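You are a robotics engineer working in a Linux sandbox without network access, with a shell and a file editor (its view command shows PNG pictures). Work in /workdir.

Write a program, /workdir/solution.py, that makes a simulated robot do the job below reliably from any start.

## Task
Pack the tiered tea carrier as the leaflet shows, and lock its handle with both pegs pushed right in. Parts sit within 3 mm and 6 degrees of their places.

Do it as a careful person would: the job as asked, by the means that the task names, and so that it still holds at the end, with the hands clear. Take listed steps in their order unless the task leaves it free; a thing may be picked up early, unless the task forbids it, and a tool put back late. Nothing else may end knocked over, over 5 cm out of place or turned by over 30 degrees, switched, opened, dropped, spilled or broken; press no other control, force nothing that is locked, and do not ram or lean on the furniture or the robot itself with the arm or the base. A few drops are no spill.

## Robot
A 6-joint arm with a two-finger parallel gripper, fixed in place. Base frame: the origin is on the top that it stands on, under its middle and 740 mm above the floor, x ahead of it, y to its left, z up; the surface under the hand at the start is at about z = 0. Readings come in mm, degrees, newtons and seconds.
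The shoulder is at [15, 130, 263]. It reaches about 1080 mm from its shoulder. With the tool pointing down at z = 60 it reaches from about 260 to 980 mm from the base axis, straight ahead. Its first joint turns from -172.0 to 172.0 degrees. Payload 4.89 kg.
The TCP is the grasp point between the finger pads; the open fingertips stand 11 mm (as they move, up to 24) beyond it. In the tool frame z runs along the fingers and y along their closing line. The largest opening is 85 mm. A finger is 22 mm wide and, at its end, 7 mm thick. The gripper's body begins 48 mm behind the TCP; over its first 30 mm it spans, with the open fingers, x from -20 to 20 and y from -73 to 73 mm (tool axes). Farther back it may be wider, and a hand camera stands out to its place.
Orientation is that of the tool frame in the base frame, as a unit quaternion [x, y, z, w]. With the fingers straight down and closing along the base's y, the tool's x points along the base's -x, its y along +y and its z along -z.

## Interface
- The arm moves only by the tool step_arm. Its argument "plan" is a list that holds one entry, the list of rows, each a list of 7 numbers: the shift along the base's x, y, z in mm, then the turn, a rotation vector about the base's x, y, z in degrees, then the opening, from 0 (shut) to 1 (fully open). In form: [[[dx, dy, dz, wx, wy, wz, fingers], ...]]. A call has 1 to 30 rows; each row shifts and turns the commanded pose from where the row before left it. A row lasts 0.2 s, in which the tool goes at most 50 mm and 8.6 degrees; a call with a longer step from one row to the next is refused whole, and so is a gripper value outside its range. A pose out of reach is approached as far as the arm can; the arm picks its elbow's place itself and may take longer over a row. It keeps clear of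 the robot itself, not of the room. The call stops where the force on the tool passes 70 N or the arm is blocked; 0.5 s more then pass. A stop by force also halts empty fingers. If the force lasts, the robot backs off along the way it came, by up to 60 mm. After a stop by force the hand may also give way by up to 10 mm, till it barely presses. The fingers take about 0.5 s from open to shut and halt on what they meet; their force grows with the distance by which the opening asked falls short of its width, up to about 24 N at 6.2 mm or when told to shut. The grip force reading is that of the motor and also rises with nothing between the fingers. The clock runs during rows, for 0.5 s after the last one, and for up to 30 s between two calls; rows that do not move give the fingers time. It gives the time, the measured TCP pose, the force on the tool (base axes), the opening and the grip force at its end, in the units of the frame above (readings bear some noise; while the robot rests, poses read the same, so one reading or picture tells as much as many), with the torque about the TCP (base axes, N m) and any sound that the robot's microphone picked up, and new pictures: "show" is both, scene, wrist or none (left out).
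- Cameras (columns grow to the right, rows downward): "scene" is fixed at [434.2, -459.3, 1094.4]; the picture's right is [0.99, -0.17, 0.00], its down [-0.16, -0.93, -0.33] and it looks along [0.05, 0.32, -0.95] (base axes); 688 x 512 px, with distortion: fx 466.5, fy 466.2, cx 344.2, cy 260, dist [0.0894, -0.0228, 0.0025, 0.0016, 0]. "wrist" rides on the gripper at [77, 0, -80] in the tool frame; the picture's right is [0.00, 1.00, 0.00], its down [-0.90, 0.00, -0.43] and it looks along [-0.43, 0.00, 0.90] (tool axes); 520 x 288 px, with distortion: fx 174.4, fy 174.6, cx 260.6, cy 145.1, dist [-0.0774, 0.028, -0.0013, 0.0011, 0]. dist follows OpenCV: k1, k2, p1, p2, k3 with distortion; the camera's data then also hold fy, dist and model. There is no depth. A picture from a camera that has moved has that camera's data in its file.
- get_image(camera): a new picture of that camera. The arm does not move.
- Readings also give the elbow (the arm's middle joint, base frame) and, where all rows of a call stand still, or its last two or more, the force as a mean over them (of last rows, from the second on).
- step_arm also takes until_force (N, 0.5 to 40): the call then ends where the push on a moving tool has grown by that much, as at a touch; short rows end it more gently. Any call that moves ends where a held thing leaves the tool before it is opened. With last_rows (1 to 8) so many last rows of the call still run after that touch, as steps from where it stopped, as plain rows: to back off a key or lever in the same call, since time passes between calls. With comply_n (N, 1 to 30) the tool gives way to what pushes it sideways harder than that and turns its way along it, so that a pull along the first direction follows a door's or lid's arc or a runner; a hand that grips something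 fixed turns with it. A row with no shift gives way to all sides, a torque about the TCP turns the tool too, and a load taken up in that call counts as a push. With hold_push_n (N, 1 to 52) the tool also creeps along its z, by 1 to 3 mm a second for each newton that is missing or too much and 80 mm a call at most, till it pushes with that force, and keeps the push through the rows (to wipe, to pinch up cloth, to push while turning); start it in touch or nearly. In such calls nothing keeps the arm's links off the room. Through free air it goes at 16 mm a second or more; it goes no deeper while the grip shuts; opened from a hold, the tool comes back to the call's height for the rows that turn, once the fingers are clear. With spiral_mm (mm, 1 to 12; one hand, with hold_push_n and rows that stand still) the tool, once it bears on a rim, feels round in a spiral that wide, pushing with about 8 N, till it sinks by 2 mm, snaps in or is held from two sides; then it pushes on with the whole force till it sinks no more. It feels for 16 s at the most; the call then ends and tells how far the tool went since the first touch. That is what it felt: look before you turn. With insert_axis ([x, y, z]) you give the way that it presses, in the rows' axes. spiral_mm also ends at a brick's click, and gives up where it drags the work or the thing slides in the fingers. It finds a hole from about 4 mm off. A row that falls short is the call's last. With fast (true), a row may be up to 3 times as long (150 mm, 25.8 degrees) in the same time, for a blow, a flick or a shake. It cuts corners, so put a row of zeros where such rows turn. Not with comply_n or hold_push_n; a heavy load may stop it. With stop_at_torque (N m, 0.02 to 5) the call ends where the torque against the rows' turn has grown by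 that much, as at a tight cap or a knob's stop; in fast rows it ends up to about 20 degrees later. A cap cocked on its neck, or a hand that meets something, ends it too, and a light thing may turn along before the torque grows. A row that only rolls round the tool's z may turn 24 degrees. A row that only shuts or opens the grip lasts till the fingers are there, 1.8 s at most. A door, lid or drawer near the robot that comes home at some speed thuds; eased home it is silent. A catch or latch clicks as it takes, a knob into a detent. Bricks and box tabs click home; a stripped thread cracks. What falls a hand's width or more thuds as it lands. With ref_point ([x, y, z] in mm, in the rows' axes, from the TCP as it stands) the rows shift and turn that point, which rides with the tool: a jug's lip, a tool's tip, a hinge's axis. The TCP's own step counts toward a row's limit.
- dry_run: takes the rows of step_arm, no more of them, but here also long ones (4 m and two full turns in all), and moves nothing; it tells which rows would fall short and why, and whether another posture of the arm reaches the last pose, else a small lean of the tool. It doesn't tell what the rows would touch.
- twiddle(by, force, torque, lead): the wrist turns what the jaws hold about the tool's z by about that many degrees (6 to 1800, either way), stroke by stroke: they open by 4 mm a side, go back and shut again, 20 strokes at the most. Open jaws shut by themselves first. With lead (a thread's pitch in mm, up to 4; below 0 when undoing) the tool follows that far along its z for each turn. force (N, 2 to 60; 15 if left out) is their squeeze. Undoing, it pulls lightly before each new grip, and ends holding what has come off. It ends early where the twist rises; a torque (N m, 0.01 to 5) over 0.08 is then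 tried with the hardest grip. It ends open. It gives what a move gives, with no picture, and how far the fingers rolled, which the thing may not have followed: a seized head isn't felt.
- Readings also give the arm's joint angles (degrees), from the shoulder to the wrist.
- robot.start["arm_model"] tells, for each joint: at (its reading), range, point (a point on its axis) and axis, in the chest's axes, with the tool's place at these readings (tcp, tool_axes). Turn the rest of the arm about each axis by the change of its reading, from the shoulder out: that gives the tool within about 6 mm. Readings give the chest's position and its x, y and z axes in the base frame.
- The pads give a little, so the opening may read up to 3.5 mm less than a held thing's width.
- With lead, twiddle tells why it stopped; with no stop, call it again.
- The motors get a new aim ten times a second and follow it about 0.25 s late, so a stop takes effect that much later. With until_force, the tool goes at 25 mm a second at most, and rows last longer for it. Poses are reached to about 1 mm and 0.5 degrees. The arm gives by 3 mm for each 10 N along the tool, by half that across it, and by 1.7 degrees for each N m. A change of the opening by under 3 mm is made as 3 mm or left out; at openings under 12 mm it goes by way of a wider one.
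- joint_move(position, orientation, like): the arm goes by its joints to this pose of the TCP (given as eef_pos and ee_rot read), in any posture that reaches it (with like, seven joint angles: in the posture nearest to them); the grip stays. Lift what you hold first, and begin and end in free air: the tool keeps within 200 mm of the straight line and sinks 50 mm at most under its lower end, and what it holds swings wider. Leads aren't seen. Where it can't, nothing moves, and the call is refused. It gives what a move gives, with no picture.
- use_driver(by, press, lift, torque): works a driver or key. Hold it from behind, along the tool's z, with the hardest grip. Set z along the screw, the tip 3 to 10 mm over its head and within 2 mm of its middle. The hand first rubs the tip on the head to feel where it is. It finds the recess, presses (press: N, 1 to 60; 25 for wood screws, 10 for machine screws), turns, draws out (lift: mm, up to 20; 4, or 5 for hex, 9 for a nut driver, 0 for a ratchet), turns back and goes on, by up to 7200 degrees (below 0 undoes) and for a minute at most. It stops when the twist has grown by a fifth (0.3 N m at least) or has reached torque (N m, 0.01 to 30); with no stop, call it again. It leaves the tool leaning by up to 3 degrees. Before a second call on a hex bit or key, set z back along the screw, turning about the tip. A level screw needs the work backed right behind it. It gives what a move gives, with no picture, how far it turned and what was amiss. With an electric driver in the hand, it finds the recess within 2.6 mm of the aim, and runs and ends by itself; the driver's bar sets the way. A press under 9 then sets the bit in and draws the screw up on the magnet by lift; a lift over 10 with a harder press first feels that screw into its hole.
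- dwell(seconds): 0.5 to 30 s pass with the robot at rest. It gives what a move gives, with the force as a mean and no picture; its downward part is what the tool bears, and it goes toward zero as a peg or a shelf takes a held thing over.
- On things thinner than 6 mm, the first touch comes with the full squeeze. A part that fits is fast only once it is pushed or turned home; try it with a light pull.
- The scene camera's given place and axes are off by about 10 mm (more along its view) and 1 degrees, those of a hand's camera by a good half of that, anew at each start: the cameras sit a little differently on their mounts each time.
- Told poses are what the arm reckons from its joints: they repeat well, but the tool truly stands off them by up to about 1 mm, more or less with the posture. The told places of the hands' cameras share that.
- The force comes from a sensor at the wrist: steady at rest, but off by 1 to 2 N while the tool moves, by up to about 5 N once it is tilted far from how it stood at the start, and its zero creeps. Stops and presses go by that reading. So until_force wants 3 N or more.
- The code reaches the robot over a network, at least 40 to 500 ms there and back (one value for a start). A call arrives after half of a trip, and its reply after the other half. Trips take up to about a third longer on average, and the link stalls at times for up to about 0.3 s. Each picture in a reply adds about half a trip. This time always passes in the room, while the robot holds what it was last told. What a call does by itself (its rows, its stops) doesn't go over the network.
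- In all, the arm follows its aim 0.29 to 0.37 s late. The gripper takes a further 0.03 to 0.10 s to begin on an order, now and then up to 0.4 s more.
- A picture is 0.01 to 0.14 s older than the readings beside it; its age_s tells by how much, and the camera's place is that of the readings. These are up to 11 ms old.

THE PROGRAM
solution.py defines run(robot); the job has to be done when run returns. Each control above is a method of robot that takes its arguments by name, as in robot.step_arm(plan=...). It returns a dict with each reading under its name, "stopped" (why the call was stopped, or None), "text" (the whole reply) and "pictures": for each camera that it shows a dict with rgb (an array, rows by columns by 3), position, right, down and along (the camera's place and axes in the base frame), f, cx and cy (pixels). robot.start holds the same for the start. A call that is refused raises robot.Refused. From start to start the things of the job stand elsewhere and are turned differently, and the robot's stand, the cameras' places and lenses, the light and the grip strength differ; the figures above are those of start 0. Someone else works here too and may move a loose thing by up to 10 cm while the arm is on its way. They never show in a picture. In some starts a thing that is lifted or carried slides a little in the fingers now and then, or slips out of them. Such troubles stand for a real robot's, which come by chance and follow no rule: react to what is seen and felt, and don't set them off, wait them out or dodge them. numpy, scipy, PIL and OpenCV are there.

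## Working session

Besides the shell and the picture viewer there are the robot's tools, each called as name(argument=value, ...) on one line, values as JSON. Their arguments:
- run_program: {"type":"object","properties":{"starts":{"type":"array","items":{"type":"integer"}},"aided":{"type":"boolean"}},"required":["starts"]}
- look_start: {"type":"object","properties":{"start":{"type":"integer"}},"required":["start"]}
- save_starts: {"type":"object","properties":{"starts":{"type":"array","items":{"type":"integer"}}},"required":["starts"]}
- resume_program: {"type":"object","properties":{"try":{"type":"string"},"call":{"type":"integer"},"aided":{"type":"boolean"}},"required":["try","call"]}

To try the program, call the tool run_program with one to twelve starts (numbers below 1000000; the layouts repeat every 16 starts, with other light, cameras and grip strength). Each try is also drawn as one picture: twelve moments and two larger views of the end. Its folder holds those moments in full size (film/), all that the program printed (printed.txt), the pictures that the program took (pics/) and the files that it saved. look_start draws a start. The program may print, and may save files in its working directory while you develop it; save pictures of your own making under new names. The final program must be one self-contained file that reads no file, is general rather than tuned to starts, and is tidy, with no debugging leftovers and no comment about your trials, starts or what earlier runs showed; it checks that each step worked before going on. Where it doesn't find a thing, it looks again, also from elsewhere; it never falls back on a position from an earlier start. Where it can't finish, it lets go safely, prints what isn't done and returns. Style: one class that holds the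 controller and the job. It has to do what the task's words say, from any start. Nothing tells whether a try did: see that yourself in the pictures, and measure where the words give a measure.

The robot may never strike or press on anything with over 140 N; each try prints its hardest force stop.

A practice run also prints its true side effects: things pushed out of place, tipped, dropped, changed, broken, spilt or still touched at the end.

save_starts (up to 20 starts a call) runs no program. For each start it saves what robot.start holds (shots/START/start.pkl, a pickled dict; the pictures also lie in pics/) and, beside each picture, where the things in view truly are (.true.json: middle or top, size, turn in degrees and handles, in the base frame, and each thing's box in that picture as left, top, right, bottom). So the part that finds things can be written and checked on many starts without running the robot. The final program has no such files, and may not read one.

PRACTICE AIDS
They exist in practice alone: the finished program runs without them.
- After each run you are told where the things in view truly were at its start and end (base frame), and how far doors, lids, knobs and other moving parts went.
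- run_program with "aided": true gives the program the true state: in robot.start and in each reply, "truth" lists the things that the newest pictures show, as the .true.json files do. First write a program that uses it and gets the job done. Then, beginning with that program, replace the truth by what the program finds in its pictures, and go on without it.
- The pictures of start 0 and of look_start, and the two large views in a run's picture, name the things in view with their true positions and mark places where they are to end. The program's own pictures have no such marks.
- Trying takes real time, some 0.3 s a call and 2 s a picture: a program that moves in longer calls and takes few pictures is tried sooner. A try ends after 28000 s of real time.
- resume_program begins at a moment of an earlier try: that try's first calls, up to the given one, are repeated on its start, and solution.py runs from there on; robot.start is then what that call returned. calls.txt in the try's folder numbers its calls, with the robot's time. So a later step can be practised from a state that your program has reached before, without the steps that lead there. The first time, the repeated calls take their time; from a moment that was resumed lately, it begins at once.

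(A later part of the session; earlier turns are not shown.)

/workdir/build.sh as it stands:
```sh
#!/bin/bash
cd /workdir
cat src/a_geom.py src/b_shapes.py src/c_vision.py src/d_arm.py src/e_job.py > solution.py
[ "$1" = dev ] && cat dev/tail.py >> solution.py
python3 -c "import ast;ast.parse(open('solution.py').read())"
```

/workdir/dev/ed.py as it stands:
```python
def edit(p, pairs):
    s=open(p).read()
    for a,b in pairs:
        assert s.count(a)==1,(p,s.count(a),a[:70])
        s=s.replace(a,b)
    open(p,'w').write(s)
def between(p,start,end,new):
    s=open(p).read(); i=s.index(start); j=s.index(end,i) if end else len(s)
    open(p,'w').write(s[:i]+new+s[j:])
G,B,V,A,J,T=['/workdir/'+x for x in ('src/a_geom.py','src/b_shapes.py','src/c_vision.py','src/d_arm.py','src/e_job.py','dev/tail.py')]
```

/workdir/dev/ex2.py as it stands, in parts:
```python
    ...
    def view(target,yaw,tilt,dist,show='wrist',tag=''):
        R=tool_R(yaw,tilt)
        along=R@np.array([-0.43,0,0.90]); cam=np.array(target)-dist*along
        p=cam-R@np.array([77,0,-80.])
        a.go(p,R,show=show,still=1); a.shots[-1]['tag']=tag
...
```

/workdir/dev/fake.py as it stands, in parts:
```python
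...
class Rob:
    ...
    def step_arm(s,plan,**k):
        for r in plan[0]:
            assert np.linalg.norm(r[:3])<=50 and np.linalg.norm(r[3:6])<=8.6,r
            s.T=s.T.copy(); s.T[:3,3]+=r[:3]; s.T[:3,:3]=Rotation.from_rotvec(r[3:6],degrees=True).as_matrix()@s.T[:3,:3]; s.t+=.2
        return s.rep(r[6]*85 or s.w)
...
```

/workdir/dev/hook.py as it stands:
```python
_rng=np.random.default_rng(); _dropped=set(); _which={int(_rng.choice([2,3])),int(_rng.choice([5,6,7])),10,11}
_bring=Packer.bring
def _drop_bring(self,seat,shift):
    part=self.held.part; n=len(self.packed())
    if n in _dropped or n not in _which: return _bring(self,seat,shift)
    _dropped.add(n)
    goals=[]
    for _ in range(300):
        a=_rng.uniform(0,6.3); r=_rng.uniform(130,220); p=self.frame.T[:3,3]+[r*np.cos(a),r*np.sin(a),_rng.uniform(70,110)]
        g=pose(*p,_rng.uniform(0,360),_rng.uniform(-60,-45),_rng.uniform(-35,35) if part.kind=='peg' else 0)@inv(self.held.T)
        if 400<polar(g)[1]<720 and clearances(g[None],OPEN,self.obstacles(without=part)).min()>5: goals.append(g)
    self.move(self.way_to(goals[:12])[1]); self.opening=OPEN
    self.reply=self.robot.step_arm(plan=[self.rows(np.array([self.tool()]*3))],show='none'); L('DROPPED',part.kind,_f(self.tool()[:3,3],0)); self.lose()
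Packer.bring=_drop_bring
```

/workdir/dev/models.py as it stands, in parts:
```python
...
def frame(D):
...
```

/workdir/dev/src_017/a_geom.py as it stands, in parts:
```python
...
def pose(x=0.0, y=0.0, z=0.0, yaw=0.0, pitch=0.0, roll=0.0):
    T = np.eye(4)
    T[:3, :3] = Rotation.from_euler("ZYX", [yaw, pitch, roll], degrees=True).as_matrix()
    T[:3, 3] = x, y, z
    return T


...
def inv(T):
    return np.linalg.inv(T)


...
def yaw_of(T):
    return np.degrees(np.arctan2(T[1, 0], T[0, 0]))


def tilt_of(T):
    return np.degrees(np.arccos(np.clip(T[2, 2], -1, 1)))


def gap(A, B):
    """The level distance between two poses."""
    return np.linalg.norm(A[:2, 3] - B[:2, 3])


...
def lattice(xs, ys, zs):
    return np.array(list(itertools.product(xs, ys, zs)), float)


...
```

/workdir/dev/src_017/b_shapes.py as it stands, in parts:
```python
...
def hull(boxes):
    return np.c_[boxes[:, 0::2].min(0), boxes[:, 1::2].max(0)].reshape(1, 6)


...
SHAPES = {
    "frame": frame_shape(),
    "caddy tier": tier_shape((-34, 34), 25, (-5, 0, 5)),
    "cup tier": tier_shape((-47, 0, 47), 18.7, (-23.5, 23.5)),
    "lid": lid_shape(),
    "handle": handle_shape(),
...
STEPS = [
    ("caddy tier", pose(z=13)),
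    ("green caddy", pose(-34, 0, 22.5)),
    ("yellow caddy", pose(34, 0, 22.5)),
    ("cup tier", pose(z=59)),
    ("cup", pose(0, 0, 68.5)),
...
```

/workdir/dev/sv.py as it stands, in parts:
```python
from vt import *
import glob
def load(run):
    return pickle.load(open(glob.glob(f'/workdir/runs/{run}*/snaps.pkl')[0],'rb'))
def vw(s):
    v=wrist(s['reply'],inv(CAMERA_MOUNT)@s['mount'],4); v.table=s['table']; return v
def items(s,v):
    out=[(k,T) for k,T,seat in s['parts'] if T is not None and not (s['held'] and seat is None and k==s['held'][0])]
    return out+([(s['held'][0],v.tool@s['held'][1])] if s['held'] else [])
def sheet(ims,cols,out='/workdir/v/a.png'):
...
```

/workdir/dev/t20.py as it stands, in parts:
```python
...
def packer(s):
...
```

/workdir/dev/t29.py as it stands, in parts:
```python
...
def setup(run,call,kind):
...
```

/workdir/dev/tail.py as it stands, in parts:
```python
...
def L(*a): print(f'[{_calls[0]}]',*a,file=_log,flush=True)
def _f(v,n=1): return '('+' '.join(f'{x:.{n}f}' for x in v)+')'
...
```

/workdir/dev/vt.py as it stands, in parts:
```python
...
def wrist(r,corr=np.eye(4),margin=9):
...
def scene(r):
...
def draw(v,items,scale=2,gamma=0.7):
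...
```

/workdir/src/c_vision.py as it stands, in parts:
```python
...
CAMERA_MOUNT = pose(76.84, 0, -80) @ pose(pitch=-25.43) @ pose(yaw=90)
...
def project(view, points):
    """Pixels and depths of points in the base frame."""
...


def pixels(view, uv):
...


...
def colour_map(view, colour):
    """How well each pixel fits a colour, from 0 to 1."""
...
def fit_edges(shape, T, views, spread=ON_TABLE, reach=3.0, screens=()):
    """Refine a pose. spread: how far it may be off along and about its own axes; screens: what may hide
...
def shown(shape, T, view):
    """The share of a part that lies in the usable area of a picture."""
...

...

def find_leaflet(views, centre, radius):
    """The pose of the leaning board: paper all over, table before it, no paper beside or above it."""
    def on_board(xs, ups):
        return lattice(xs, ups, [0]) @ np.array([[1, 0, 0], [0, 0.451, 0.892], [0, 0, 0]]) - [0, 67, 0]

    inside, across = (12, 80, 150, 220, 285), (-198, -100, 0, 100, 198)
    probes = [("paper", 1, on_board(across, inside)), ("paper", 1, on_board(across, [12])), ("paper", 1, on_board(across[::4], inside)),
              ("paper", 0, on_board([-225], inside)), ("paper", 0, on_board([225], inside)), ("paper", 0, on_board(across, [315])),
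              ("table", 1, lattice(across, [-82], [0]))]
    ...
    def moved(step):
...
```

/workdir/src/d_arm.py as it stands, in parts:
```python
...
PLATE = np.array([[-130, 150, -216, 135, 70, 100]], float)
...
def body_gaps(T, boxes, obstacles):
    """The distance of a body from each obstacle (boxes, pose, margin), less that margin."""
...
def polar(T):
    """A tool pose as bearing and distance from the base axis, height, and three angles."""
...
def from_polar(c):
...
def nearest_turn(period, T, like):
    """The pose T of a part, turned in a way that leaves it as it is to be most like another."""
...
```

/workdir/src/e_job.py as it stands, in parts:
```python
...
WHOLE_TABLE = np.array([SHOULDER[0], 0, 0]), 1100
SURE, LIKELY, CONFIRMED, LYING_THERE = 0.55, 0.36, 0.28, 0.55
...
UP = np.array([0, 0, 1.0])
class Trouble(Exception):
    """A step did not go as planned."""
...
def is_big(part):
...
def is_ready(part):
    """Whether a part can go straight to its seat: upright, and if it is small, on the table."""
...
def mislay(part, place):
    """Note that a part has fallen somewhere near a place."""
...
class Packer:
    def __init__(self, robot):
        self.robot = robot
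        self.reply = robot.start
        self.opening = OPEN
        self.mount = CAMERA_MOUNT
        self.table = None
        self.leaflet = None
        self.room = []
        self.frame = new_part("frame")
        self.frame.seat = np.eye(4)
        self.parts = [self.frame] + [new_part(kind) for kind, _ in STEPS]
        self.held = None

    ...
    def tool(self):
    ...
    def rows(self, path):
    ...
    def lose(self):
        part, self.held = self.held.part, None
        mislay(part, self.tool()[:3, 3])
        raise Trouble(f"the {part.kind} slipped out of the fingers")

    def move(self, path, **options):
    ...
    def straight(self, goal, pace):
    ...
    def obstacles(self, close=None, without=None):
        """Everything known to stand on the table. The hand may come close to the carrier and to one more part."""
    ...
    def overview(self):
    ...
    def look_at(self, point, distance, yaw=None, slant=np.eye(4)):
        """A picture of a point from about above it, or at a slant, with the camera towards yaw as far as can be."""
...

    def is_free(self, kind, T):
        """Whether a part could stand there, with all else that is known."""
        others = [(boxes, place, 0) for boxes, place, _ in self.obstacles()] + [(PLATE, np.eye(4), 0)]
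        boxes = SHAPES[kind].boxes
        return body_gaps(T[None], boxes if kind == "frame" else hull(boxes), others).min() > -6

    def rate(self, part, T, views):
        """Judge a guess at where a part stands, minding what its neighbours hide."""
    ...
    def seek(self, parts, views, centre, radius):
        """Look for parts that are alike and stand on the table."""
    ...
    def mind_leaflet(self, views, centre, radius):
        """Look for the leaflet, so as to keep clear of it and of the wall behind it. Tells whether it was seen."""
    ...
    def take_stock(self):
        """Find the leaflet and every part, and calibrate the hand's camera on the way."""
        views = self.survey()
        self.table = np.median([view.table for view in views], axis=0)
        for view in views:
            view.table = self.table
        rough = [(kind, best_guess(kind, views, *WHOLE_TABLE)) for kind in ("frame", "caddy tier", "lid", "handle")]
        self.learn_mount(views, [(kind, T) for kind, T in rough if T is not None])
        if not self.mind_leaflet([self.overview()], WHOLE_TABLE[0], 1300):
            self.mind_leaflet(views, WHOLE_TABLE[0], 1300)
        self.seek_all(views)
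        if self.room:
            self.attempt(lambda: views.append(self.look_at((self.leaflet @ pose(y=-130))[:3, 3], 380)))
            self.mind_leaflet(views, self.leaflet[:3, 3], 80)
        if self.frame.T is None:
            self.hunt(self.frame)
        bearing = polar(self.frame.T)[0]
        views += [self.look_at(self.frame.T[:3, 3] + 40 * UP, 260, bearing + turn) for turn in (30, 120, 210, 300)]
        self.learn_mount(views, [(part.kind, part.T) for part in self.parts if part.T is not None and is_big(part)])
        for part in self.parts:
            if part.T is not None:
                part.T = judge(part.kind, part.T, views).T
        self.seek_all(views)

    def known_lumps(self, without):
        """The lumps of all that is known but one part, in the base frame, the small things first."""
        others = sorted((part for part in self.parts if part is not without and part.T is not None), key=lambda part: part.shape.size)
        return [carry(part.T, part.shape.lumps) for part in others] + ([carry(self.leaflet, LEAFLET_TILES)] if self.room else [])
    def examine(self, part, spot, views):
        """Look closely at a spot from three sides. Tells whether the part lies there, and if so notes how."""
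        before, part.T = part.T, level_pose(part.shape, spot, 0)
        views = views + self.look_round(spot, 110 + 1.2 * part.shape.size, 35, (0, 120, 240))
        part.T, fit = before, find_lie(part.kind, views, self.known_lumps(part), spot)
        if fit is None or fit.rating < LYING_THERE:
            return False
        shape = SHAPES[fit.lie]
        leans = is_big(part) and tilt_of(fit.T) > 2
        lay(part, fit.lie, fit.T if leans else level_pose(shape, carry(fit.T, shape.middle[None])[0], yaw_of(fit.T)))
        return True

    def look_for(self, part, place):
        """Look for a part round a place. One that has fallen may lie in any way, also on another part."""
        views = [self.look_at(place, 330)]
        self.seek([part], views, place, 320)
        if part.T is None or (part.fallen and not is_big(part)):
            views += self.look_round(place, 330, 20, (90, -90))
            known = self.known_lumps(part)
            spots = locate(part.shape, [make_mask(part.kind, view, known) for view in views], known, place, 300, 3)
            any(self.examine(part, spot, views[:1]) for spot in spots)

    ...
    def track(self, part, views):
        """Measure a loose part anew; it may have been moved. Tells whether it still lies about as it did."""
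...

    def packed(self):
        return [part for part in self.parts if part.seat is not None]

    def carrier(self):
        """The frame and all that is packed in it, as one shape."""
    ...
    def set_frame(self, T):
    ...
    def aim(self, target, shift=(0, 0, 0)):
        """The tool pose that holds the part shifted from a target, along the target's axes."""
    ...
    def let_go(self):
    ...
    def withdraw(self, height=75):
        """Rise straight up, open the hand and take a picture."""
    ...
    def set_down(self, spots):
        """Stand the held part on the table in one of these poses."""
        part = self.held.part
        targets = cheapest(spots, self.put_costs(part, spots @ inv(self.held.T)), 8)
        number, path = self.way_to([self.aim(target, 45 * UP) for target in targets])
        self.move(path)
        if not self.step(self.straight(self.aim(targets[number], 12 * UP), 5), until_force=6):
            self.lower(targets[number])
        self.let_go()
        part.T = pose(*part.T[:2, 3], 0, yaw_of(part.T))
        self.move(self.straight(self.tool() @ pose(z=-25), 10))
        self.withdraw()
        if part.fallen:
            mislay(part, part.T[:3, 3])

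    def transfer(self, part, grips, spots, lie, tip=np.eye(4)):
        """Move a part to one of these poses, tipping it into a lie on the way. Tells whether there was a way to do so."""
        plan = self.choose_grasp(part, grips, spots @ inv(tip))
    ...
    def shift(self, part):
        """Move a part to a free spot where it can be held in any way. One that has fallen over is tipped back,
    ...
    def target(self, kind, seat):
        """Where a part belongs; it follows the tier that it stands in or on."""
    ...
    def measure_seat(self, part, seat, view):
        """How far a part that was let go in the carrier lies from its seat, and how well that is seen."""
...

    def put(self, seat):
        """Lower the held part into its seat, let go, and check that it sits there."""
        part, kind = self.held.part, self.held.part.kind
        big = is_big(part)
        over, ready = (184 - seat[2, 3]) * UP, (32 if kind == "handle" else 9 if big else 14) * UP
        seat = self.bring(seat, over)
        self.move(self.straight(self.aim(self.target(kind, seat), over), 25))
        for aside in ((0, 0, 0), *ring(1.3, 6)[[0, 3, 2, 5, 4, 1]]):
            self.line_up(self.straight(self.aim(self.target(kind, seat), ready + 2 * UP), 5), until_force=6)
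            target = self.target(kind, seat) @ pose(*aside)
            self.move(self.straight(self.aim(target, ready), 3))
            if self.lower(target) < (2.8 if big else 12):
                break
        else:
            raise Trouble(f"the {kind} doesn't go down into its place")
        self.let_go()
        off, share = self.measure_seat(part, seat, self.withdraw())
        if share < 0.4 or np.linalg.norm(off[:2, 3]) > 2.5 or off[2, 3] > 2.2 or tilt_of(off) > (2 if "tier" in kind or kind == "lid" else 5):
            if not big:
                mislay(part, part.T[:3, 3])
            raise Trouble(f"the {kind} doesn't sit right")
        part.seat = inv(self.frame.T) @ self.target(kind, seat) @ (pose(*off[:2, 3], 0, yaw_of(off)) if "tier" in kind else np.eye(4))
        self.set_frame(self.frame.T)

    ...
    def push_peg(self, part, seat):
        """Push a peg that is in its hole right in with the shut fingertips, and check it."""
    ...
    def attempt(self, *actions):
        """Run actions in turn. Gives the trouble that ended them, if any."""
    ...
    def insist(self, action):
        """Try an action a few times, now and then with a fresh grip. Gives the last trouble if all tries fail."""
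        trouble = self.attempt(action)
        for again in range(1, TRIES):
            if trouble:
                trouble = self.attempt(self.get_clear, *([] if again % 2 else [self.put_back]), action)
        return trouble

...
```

```bash
cd /workdir && grep -v thud runs/018_start6/log.txt | cut -c1-150 | awk -F'[][]' '$2>185' | grep -v track | head -24; for s in 7 5 13 10; do echo == $s; grep -E "EXAM|TROUBLE" runs/018_start$s/log.txt | grep -v "slipped" | cut -c1-110 | awk '{printf "%s; ", $0}' | sed 's/ | true//g; s/EXAM//g; s/err ([-0 1]*)//g; s/tilt [0-9]* z [-0-9]*//g; s/  */ /g'; echo; done
```

```text
[186] DROPPED cup (634 386 110)
[186] TROUBLE the cup slipped out of the fingers
[201]  EXAM cup on its side 4 r0.54 tilt 75 z 11 | true tilt 85 z 18 err (-0 -2 11)
[207]  EXAM cup 4 none (525 273 0) ([574.0, 368.0, 18.0], 85)
[213]  EXAM cup on its side 4 r0.67 tilt 85 z 0 | true tilt 85 z 18 err (1 0 1)
[213] hunted cup on its side (571 369 0 -6 0)
[214] GRASP cup 40 ('(19 882 36 160 -0 -0)', 1) cpu 0.3 t 588.4
[218]  closed 39.2
[221]  carrier (-0.1 0.2 -0.2)(-0.0 0.0 -0.0) True 0.92/153
[223]  carrier (-0.4 0.0 0.3)(-0.0 -0.0 0.2) True 0.80/104
[225]  at (0.6 0.1 -1.9) F (-0.1 0.4 0.7) stop
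[228]  carrier (0.3 -0.0 -0.1)(-0.0 0.0 -0.1) True 0.89/209
[228]  SEAT cup (1.4 0.2 -1.2)(-0.2 -0.7 -0.0) 0.93
[229] GRASP cup 40 ('(25 981 39 -5 -24 0)', 1) cpu 0.3 t 628.9
[233]  closed 38.8
[236]  carrier (0.0 -0.1 -0.1)(-0.0 -0.0 -0.2) True 0.89/97
[238]  carrier (0.3 0.2 -0.1)(0.0 -0.0 0.2) True 0.55/138
[240]  at (-0.5 -0.1 -5.9) F (0.3 0.4 1.2) stop
[243]  carrier (-0.5 -0.1 -0.2)(-0.0 -0.0 -0.0) True 0.82/178
[243]  SEAT cup (-1.4 -1.0 -3.2)(-0.0 0.5 0.2) 0.95
[244] GRASP cup on its side 39 None cpu 0.2 t 671.8
[245] GRASP cup on its side 39 ('(36 631 29 -6 8 0)', 1) cpu 0.1 t 671.8
[248] TROUBLE the arm was stopped (stopped in row 11: the force on the tool changed by as much as was asked; the commanded p
[251] GRASP cup on its side 39 None cpu 0.5 t 687.6
== 7
[68] green caddy 4 r0.89 ; [142] cup on its side 4 r0.75 err (-0 -0 2); [202] cup on its side 4 r0.78 err (-1 -0 3); [231] cup 4 r0.88 ; [302] peg on its right side 4 r0.81 ; [355] peg on its right side 4 r0.73 ; [383] peg on end 4 r0.86 ; [413] peg on end 4 r0.83 ; [442] peg 4 r0.78 ; [468] peg upside down 4 r0.83 ; [497] peg upside down 4 r0.80 ; [529] peg on end 4 r0.84 ; [556] peg on end 4 r0.82 ; [585] peg 4 r0.79 ; 
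== 5
[58] TROUBLE the caddy tier doesn't go down into its place; [113] yellow caddy 4 none (596 -142 23) ([906.0, -276.0, 24.0], 90); [121] yellow caddy on its side 4 r0.90 ; [150] yellow caddy 4 r0.87 ; [243] cup on its side 4 r0.80 ; [272] cup upside down 4 r0.65 err (0 -1 6); [301] cup upside down 4 r0.72 None; [331] cup on its side 4 r0.73 ; [359] cup on its side 4 r0.78 ; [387] cup 4 r0.88 ; [458] peg 4 r0.85 ; [507] peg 4 r0.82 ; 
== 13
[66] green caddy on its side 4 r0.87 ; [94] green caddy on its side 4 r0.94 ; [125] green caddy 4 r0.92 ; [199] cup 4 r0.88 ; [305] peg on end 4 r0.87 ; [358] peg 4 r0.80 ; [385] peg on its left side 4 r0.84 ; [413] peg on end 4 r0.86 ; [441] peg 4 r0.84 ; 
== 10
[82] yellow caddy 4 r0.88 ; [172] cup on its side 4 r0.79 ; [200] cup on its side 4 r0.83 ; [228] cup 4 r0.88 ; [303] peg upside down 4 r0.75 ; [358] peg on end 4 r0.74 ; [387] peg on end 4 r0.71 ; [417] peg 4 r0.78 ; [443] peg on its left side 4 r0.81 ; [473] peg on its left side 4 r0.79 ; [503] peg on end 4 r0.79 ; [533] peg 4 r0.78 ; 
```

```bash
cd /workdir/dev && export OMP_NUM_THREADS=1 OPENBLAS_NUM_THREADS=1 && python3 - <<'EOF'
from sv import *
S=load('018_start0'); print([s['call'] for s in S if 30<s['call']<135])
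ims=[]
for c in (39,45,55,62,72,120):
    s=min(S,key=lambda s:abs(s['call']-c)); im=draw(vw(s),[],0.85); cv2.putText(im,str(s['call']),(4,16),0,0.55,(0,255,255),1); ims.append(im)
sheet(ims,3)
EOF
sed -n '/def hunt/,/def track(/p' src_014/e_job.py; sed -n '/def do_step/,/the whole job/p' src_014/e_job.py
```

```text
[33, 40, 42, 44, 46, 49, 51, 56, 58, 60, 62, 64, 66, 68, 70, 72, 74, 78, 80, 82, 86, 88, 91, 93, 95, 97, 99, 102, 104, 106, 108, 110, 112, 114, 118, 122, 124, 126, 128, 132, 134]
    def hunt(self, part):
        """Look for a part where it was last, then where the scene camera hints at it, then all over the table."""
        def places():
            if part.last is not None:
                yield part.last
            for T in search(part.shape, self.overview(), *WHOLE_TABLE, 6):
                if self.is_free(part.kind, T):
                    yield T[:3, 3]
            middle = polar(self.tool() if self.frame.T is None else self.frame.T)[0]
            for radius, aside in ((800, 0), (800, -25), (800, 25), (450, 60), (450, 0), (450, -60), (800, -50)):
                yield from_polar((middle + aside, radius, 0, 0, 0, 0))[0, :3, 3]

        for place in places():
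            try:
                self.seek([self.look_at(place, 330)], place, 320, [part.kind])
            except Trouble:
                continue
            if part.T is not None:
                return
        raise Trouble(f"the {part.kind} can't be found")

    def track(self, part, views):
    def do_step(self, kind, seat):
        """Bring one part of a kind to its seat, going on from wherever an earlier attempt has left it."""
        loose = [part for part in self.parts if part.kind == kind and part.seat is None]
        loose.sort(key=lambda part: np.inf if part.T is None else np.linalg.norm((part.T - self.target(kind, seat))[:3, 3]))
        in_hole = kind == "peg" and loose[0].T is not None and np.linalg.norm((loose[0].T - self.target(kind, seat))[:3, 3]) < 25
        if not (self.held or in_hole or any(self.pick(part, self.target(kind, seat) @ turns(kind)) for part in loose)):
            self.regrasp(loose[0])
            if not self.pick(loose[0], self.target(kind, seat) @ turns(kind)):
                raise Trouble(f"there is no way to hold the {kind}")
        if kind != "peg":
            return self.put(seat)
        part = self.held.part if self.held else loose[0]
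        if self.held:
            self.start_peg(seat)
        self.push_peg(part, seat)

    # ------------------------------------------------------------ the whole job
```

View /workdir/v/a.png

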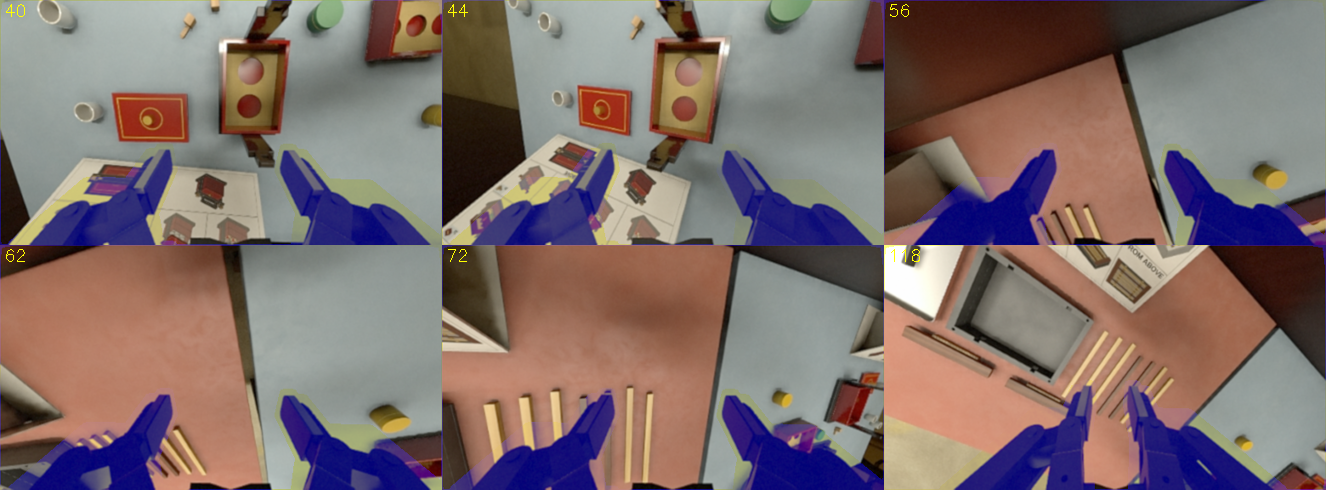

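```bash
cd /workdir/dev && python3 - <<'EOF'
exec(open('/workdir/dev/ed.py').read())
edit(V,[('''def find_leaflet(''','''def table_outline(views):
    """The hull of the largest patch of the table's plane that looks like the table top."""
    steps = np.arange(-1400, 1400, 14, dtype=np.float32)
    grid = np.dstack([*np.meshgrid(steps, steps), np.zeros((len(steps),) * 2, np.float32)])
    at = [(view, pixels(view, project(view, grid)[0])) for view in views]
    votes = sum(colour_map(view, "table")[p] - 0.5 * view.valid[p] for view, p in at)
    patches = cv2.connectedComponents(cv2.morphologyEx((votes > 0.3).astype(np.uint8), cv2.MORPH_OPEN, np.ones((3, 3), np.uint8)))[1]
    return cv2.convexHull(np.ascontiguousarray(grid[patches == np.bincount(patches.ravel())[1:].argmax() + 1, :2]))


def find_leaflet(''')])
EOF
export OMP_NUM_THREADS=1 OPENBLAS_NUM_THREADS=1; cat data.py | head -20; cat > t34.py <<'EOF'
from sv import *
ims=[]; done=set()
for d in sorted(glob.glob('/workdir/runs/01[2-8]_start*'),reverse=True):
    n=int(d.split('start')[-1])
    if n%16 in done or not glob.glob(d+'/snaps.pkl'): continue
    done.add(n%16); S=pickle.load(open(d+'/snaps.pkl','rb')); st=pickle.load(open(f'/workdir/shots/{n}/start.pkl','rb'))
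    V=[wrist(s['reply'],inv(CAMERA_MOUNT)@S[7]['mount'],9) for s in S[:6]]
    for v in V: v.table=S[7]['table']
    V.append(scene(st)); o=table_outline(V)
    steps=np.arange(-1400,1400,8.5,dtype=np.float32); grid=np.dstack([*np.meshgrid(steps,steps),np.zeros((len(steps),)*2,np.float32)])
    at=[(v,pixels(v,project(v,grid)[0])) for v in V]
    im=sum(v.rgb[p]*v.valid[p][...,None]*(110/np.exp(v.table[2])) for v,p in at)/(sum(v.valid[p] for v,p in at)[...,None]+.01); im=np.ascontiguousarray(im.clip(0,255).astype(np.uint8)[...,::-1])
    cv2.polylines(im,[((o+1400)/8.5).astype(np.int32)],True,(0,255,0)); 
    P=[T for k,T,_ in S[12]['parts'] if T is not None]
    for T in P: cv2.circle(im,tuple(((T[:2,3]+1400)/8.5).astype(int).tolist()),2,(0,255,255))
    m=min(cv2.pointPolygonTest(o,tuple(T[:2,3]),True) for T in P)
    cv2.putText(im,f'{n} {m:.0f}',(4,16),0,0.55,(0,255,255),1); ims.append(im)
sheet(ims,4)
EOF
python3 t34.py
```

```text
import pickle,glob,json,numpy as np
def survey(s):
    f=glob.glob(f'/workdir/runs/00[67]_start{s}/shots.pkl')[0]
    return pickle.load(open(f,'rb'))
def layout(s):
    S=survey(16+s%16); out=[]
    for r in S:
        for t in r['truth']:
            if not any(o['name']==t['name'] and np.linalg.norm(np.subtract(o['centre'],t['centre']))<10 for o in out): out.append(t)
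    return out
```

View /workdir/v/a.png

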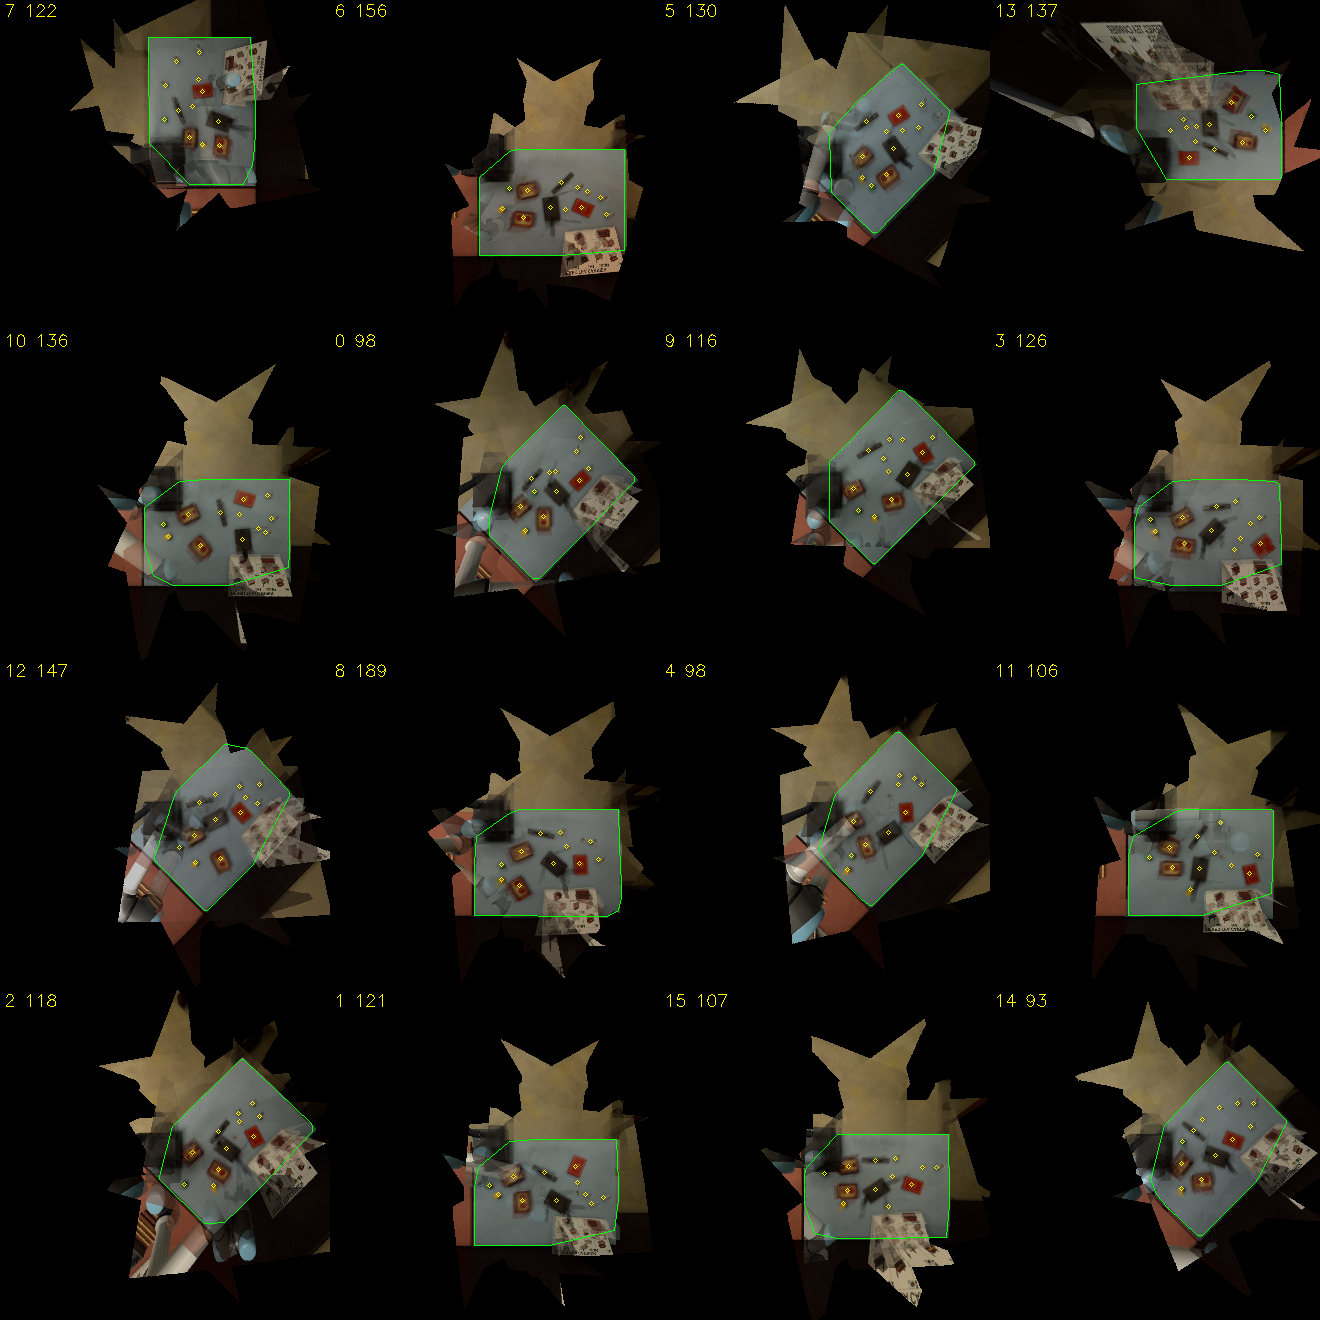

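```bash
cd /workdir/dev && python3 - <<'EOF'
exec(open('/workdir/dev/ed.py').read())
edit(J,[
('''        self.table = None
''','''        self.table = None
        self.outline = None
'''),
('''    def is_free(self, kind, T):
        """Whether a part could stand there, with all else that is known."""
        others = [(boxes, place, 0) for boxes, place, _ in self.obstacles()] + [(PLATE, np.eye(4), 0)]
        boxes = SHAPES[kind].boxes
        return body_gaps(T[None], boxes if kind == "frame" else hull(boxes), others).min() > -6
''','''    def on_table(self, point, margin=-15):
        return cv2.pointPolygonTest(self.outline, (float(point[0]), float(point[1])), True) > margin

    def is_free(self, kind, T):
        """Whether a part could stand there, with all else that is known."""
        others = [(boxes, place, 0) for boxes, place, _ in self.obstacles()] + [(PLATE, np.eye(4), 0)]
        boxes = SHAPES[kind].boxes
        return self.on_table(T[:3, 3]) and body_gaps(T[None], boxes if kind == "frame" or T[2, 3] > 2 else hull(boxes), others).min() > -6
'''),
('''        if not self.mind_leaflet([self.overview()], WHOLE_TABLE[0], 1300):
''','''        scene = self.overview()
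        self.outline = table_outline(views + [scene])
        if not self.mind_leaflet([scene], WHOLE_TABLE[0], 1300):
'''),
('''        if fit is None or fit.rating < LYING_THERE:
            return False
''','''        if fit is None or fit.rating < LYING_THERE + 0.2 * is_big(part):
            return False
'''),
('''        self.seek([part], views, place, 320)
        if part.T is None or''','''        self.seek([part], views, place, 320)
        if part.T is None and part.fallen and is_big(part):
            self.seek([part], views, self.target(part.kind, dict(STEPS)[part.kind])[:3, 3], 45)
        if part.T is None or'''),
("any(self.examine(part, spot, views[:1]) for spot in spots)","any(self.examine(part, spot, views[:1]) for spot in spots if self.on_table(spot))"),
('''            middle = polar(self.tool() if self.frame.T is None else self.frame.T)[0]
            for radius, aside in ((800, 0), (800, -25), (800, 25), (450, 60), (450, 0), (450, -60), (800, -50)):
                yield from_polar((middle + aside, radius, 0, 0, 0, 0))[0, :3, 3]
''','''            for place in lattice(*[range(-1050, 1051, 300)] * 2, [0]):
                if self.on_table(place, 60) and np.linalg.norm(place) > 300:
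                    yield place
'''),
('''    def packed(self):''','''    def look_again(self):
        """After a mishap, measure anew the loose parts below the empty hand: one may have been knocked or moved."""
        below = self.tool()
        near = [part for part in self.parts if part.seat is None and part.T is not None and is_ready(part) and gap(part.T, below) < 200]
        if near and not self.held:
            views = [self.look_at(below[:3, 3] * [1, 1, 0], 330)]
            for part in near:
                self.track(part, views)
            for part in near:
                if part.T is None:
                    self.look_for(part, part.last)

    def packed(self):'''),
('''        part, self.held = self.held.part, None
        mislay(part, self.tool()[:3, 3])
''','''        part, T, self.held = self.held.part, self.tool() @ self.held.T, None
        mislay(part, T[:3, 3])
        if is_big(part) and gap(T, self.frame.T) < 30:
            part.T = nearest_turn(180, self.target(part.kind, dict(STEPS)[part.kind]), T)
'''),
('''        self.let_go()
        off, share = self.measure_seat(part, seat, self.withdraw())
        if share < 0.4 or np.linalg.norm(off[:2, 3]) > 2.5 or off[2, 3] > 2.2 or tilt_of(off) > (2 if "tier" in kind or kind == "lid" else 5):
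            if not big:
                mislay(part, part.T[:3, 3])
            raise Trouble(f"the {kind} doesn't sit right")
        part.seat = inv(self.frame.T) @ self.target(kind, seat) @ (pose(*off[:2, 3], 0, yaw_of(off)) if "tier" in kind else np.eye(4))
        self.set_frame(self.frame.T)
''','''        self.let_go()
        if not self.sits(part, seat, self.withdraw(), 0.4):
            raise Trouble(f"the {kind} doesn't sit right")
'''),
('''    def put(self, seat):''','''    def sits(self, part, seat, view, least):
        """Tells whether a picture shows a part in its seat, with at least a share of its outline; if so, it counts as packed."""
        kind = part.kind
        off, share = self.measure_seat(part, seat, view)
        if share < least or np.linalg.norm(off[:2, 3]) > 2.5 or off[2, 3] > 2.2 or tilt_of(off) > (2 if "tier" in kind or kind == "lid" else 5):
            if share < least or not is_big(part):
                mislay(part, part.T[:3, 3])
            return False
        part.seat = inv(self.frame.T) @ self.target(kind, seat) @ (pose(*off[:2, 3], 0, yaw_of(off)) if "tier" in kind else np.eye(4))
        self.set_frame(self.frame.T)
        return True

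    def put(self, seat):'''),
('''            for part in self.parts:
                if part.lie == kind == "peg" and part.T is not None and np.linalg.norm((part.T - self.frame.T @ seat)[:3, 3]) < 25:
                    return self.push_peg(part, seat)
''','''            for part in self.parts:
                if part.lie == kind and part.T is not None and np.linalg.norm((part.T - self.target(kind, seat))[:3, 3]) < 25:
                    if kind == "peg":
                        return self.push_peg(part, seat)
                    view = self.look_at(part.T[:3, 3] + part.shape.height * UP, 200, yaw_of(part.T) + 40)
                    if self.sits(part, nearest_turn(part.shape.period, seat, inv(self.frame.T) @ part.T), view, 0.65):
                        return
'''),
('''                trouble = self.attempt(self.get_clear, *([] if again % 2 else [self.put_back]), action)
''','''                self.attempt(self.get_clear, self.look_again)
                trouble = self.attempt(*([] if again % 2 else [self.put_back]), action)
'''),
])
EOF
grep -h "SEAT" ../runs/01[2-8]*/log.txt | awk '{k=$3; if($4=="tier"||$4=="caddy")k=$3" "$4; print k":"$NF}' | python3 -c "
import sys,collections,numpy as np
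d=collections.defaultdict(list)
for l in sys.stdin: k,v=l.split(':'); d[k].append(float(v))
for k,v in d.items(): print(k,len(v),np.percentile(v,[0,5,50]).round(2))"
export OMP_NUM_THREADS=1 OPENBLAS_NUM_THREADS=1; cat > t35.py <<'EOF'
# chance fit of an absent big part at its seat, in views that show the carrier from above with an empty hand
from t29 import *
import collections
R=collections.defaultdict(list)
for d in sorted(glob.glob('/workdir/runs/014_start*'))[:8]:
    S=pickle.load(open(d+'/snaps.pkl','rb'))
    for s,nx in zip(S[7:],S[8:]):
        if s['held'] or s['parts'][0][1] is None: continue
        p=packer(dict(s,parts=[(k,T,seat) for k,T,seat in nx['parts']])); n=len(p.packed())
        if n>9: continue
        kind,seat=STEPS[n-1]
        if SHAPES[kind].period!=180: continue
        v=vw(s); T=p.target(kind,seat)
        if shown(SHAPES[kind],T,v)<0.8 or np.linalg.norm(v.camera[:2,3]-T[:2,3])>170: continue
        f=fit_edges(SHAPES[kind],T,[v],(3,3,1.5,2,2,3),screens=[(p.carrier().boxes,p.frame.T)]); R[kind].append(f.share)
for k,v in R.items(): print(k,len(v),np.percentile(v,[50,90,100]).round(2))
EOF
python3 t35.py
```

```text
caddy tier 31 [0.85 0.85 0.9 ]
green caddy 31 [0.82 0.84 0.92]
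yellow caddy 31 [0.5  0.88 0.92]
cup tier 30 [0.86 0.87 0.92]
cup 87 [0.63 0.69 0.91]
lid 27 [0.8  0.85 0.93]
handle 27 [0.7  0.72 0.86]
caddy tier 24 [0.44 0.48 0.49]
lid 6 [0.52 0.62 0.66]
handle 8 [0.13 0.19 0.19]
cup tier 1 [0.21 0.21 0.21]
```

```bash
cd /workdir/dev && export OMP_NUM_THREADS=1 OPENBLAS_NUM_THREADS=1; cat > t35.py <<'EOF'
from t29 import *
import collections
R=collections.defaultdict(list)
for d in sorted(glob.glob('/workdir/runs/014_start*')):
    S=pickle.load(open(d+'/snaps.pkl','rb'))
    for s,nx in zip(S[7:],S[8:]):
        if s['held'] or s['parts'][0][1] is None: continue
        p=packer(dict(s,parts=nx['parts'])); n=len(p.packed()); was=sum(x[2] is not None for x in s['parts'])
        for m,tag in ((n,'absent'),(n-1,'there')):
            if m>9 or (tag=='there' and was==n): continue
            kind,seat=STEPS[m-1]
            if SHAPES[kind].period!=180: continue
            q=[q for q in p.parts if q.kind==kind][0]; q.seat=None
            v=vw(s); T=p.target(kind,seat)
            if shown(SHAPES[kind],T,v)<0.6 or np.linalg.norm(v.camera[:2,3]-T[:2,3])>170: continue
            f=p.rate(q,T,[v]); R[kind,tag].append(f.quality)
for k,v in sorted(R.items()): print(k,len(v),np.percentile(v,[0,50,100]).round(2))
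S,s,p=setup('018_start0',40,'')
q=p.parts[1]; T=p.target(q.kind,STEPS[0][1]); print([round(p.rate(q,T,[vw(x)]).quality,2) for x in S if x['call'] in (40,42,44)])
p.outline=np.float32([[-2e3,-2e3],[2e3,-2e3],[2e3,2e3],[-2e3,2e3]]); p.seek([q],[vw(s)],T[:3,3],45); print(q.T is not None and (inv(T)@q.T)[:3,3])
EOF
python3 t35.py
```

```text
('caddy tier', 'absent') 36 [0. 0. 0.]
('caddy tier', 'there') 12 [0.61 0.73 0.83]
('cup tier', 'absent') 11 [0.   0.03 0.09]
('cup tier', 'there') 12 [0.59 0.7  0.9 ]
('handle', 'absent') 12 [0.   0.02 0.03]
('handle', 'there') 12 [0.51 0.66 0.75]
('lid', 'absent') 12 [0.03 0.09 0.18]
('lid', 'there') 12 [0.55 0.68 0.74]
[np.float64(0.57), np.float64(0.63), np.float64(0.58)]
[ 0.24372656  0.42782396 -0.63281244]
```

```bash
cd /workdir/dev && python3 - <<'EOF'
exec(open('/workdir/dev/ed.py').read())
edit(J,[
("self.sits(part, seat, self.withdraw(), 0.4)","self.sits(part, seat, self.withdraw())"),
('''    def sits(self, part, seat, view, least):
        """Tells whether a picture shows a part in its seat, with at least a share of its outline; if so, it counts as packed."""''',
'''    def sits(self, part, seat, view):
        """Tells whether a picture shows a part right in its seat; if so, it counts as packed."""'''),
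("if share < least or np.linalg","if share < 0.4 or np.linalg"),
("if share < least or not","if share < 0.4 or not"),
("if self.sits(part, nearest_turn(part.shape.period, seat, inv(self.frame.T) @ part.T), view, 0.65):","if self.track(part, [view]) and self.sits(part, nearest_turn(part.shape.period, seat, inv(self.frame.T) @ part.T), view):"),
])
EOF
cd /workdir; grep -v thud runs/018_start5/log.txt | cut -c1-130 | awk -F'[][]' '$2>=28 && $2<=70' | head -40
```

```text
[28]  track caddy tier True (-0.1 -0.0 -0.0) 0.71
[30]  closed 5.9 (-0.2 -0.6 -0.1) 0.83/78
[33]  carrier (-0.1 -0.3 -0.0)(0.0 0.0 -0.1) False 0.88/15
[35]  carrier (-0.0 0.6 -0.0)(0.0 0.0 0.2) True 0.88/119
[38]  carrier (0.5 0.1 0.0)(0.0 0.0 0.2) True 0.81/42
[40]  at (-0.5 0.5 2.8) F (0.2 -0.3 -1.3) stop
[41]  carrier (-0.0 0.1 0.0)(-0.0 0.0 -0.0) True 0.78/44
[43]  at (0.1 0.5 3.7) F (0.0 -0.6 -1.3) stop
[44]  carrier (-0.0 0.0 0.0)(0.0 0.0 0.2) True 0.77/47
[46]  at (0.6 0.3 3.3) F (0.5 -0.8 -1.2) stop
[47]  carrier (0.2 0.2 0.0)(0.0 0.0 0.1) True 0.84/45
[49]  at (0.1 0.4 3.1) F (-0.5 -0.3 -1.2) stop
[50]  carrier (-0.2 -0.0 0.0)(-0.0 0.0 -0.2) True 0.71/45
[52]  at (-0.4 0.0 3.8) F (1.0 -0.4 -1.0) stop
[53]  carrier (0.1 -0.1 -0.0)(0.0 -0.0 0.2) True 0.83/45
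[55]  at (0.4 0.1 3.5) F (1.1 0.1 -1.1) stop
[56]  carrier (-0.1 0.0 0.1)(-0.0 0.0 -0.2) True 0.78/45
[58]  at (0.2 0.2 4.2) F (0.7 0.1 -1.6) stop
[58] TROUBLE the caddy tier doesn't go down into its place
[62]  carrier (-0.3 -0.6 -0.0)(0.0 0.0 -0.1) False 0.83/15
[64]  carrier (-0.0 0.2 -0.0)(0.0 0.0 -0.1) True 0.86/125
[67]  carrier (0.2 0.3 0.0)(-0.0 0.0 -0.0) True 0.90/45
[69]  at (-0.1 0.5 -0.0) F (0.5 0.2 1.8) stop
```

```bash
cd /workdir && cat > dev/hook_seat.py <<'EOF'
_rng=np.random.default_rng(); _dropped=set(); _which={1,4,8,9,int(_rng.choice([2,3])),int(_rng.choice([5,6,7])),10,11}
_bring=Packer.bring
def _drop_bring(self,seat,shift):
    part=self.held.part; n=len(self.packed()); r=_bring(self,seat,shift)
    if n in _dropped or n not in _which: return r
    _dropped.add(n)
    if part.kind!='peg':
        self.move(self.straight(self.aim(self.target(part.kind,r),shift),25))
        self.move(self.straight(self.aim(self.target(part.kind,r),UP*_rng.uniform(max(0.4*shift[2],34),max(shift[2],35))),15))
    elif _rng.random()<0.4:
        self.move(self.straight(self.aim(self.frame.T@r,(-22,0,30)),15)); self.move(self.straight(self.aim(self.frame.T@r,(-22,-17,4)),15))
    self.opening=part.grips.width+12
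    self.reply=self.robot.step_arm(plan=[self.rows(np.array([self.tool()]*3))],show='none'); L('DROPPED',part.kind,_f((inv(self.frame.T)@self.tool()@self.held.T)[:3,3],0)); self.lose()
Packer.bring=_drop_bring
EOF
cp dev/hook_seat.py dev/hook.py; ./build.sh dev; cat > dev/sum.sh <<'EOF'
#!/bin/bash
# short digest of a run's logs
for d in /workdir/runs/$1_start*; do echo "== ${d##*_}"; grep -E "EXAM|TROUBLE|DROPPED|Error|force on the tool passed" $d/log.txt | grep -v "${2:-slipped}" | cut -c1-100 | awk '{printf "%s; ", $0}' | sed 's/ | true//g; s/EXAM//g; s/TROUBLE the/!/g; s/err ([-0 1]*)//g; s/tilt [0-9]* z [-0-9]* tilt/t/g; s/DROPPED/D/g; s/ 4 r/ r/g; s/  */ /g' | cut -c1-${3:-900}; echo; done
EOF
chmod +x dev/sum.sh
```

```text
(no output)
```

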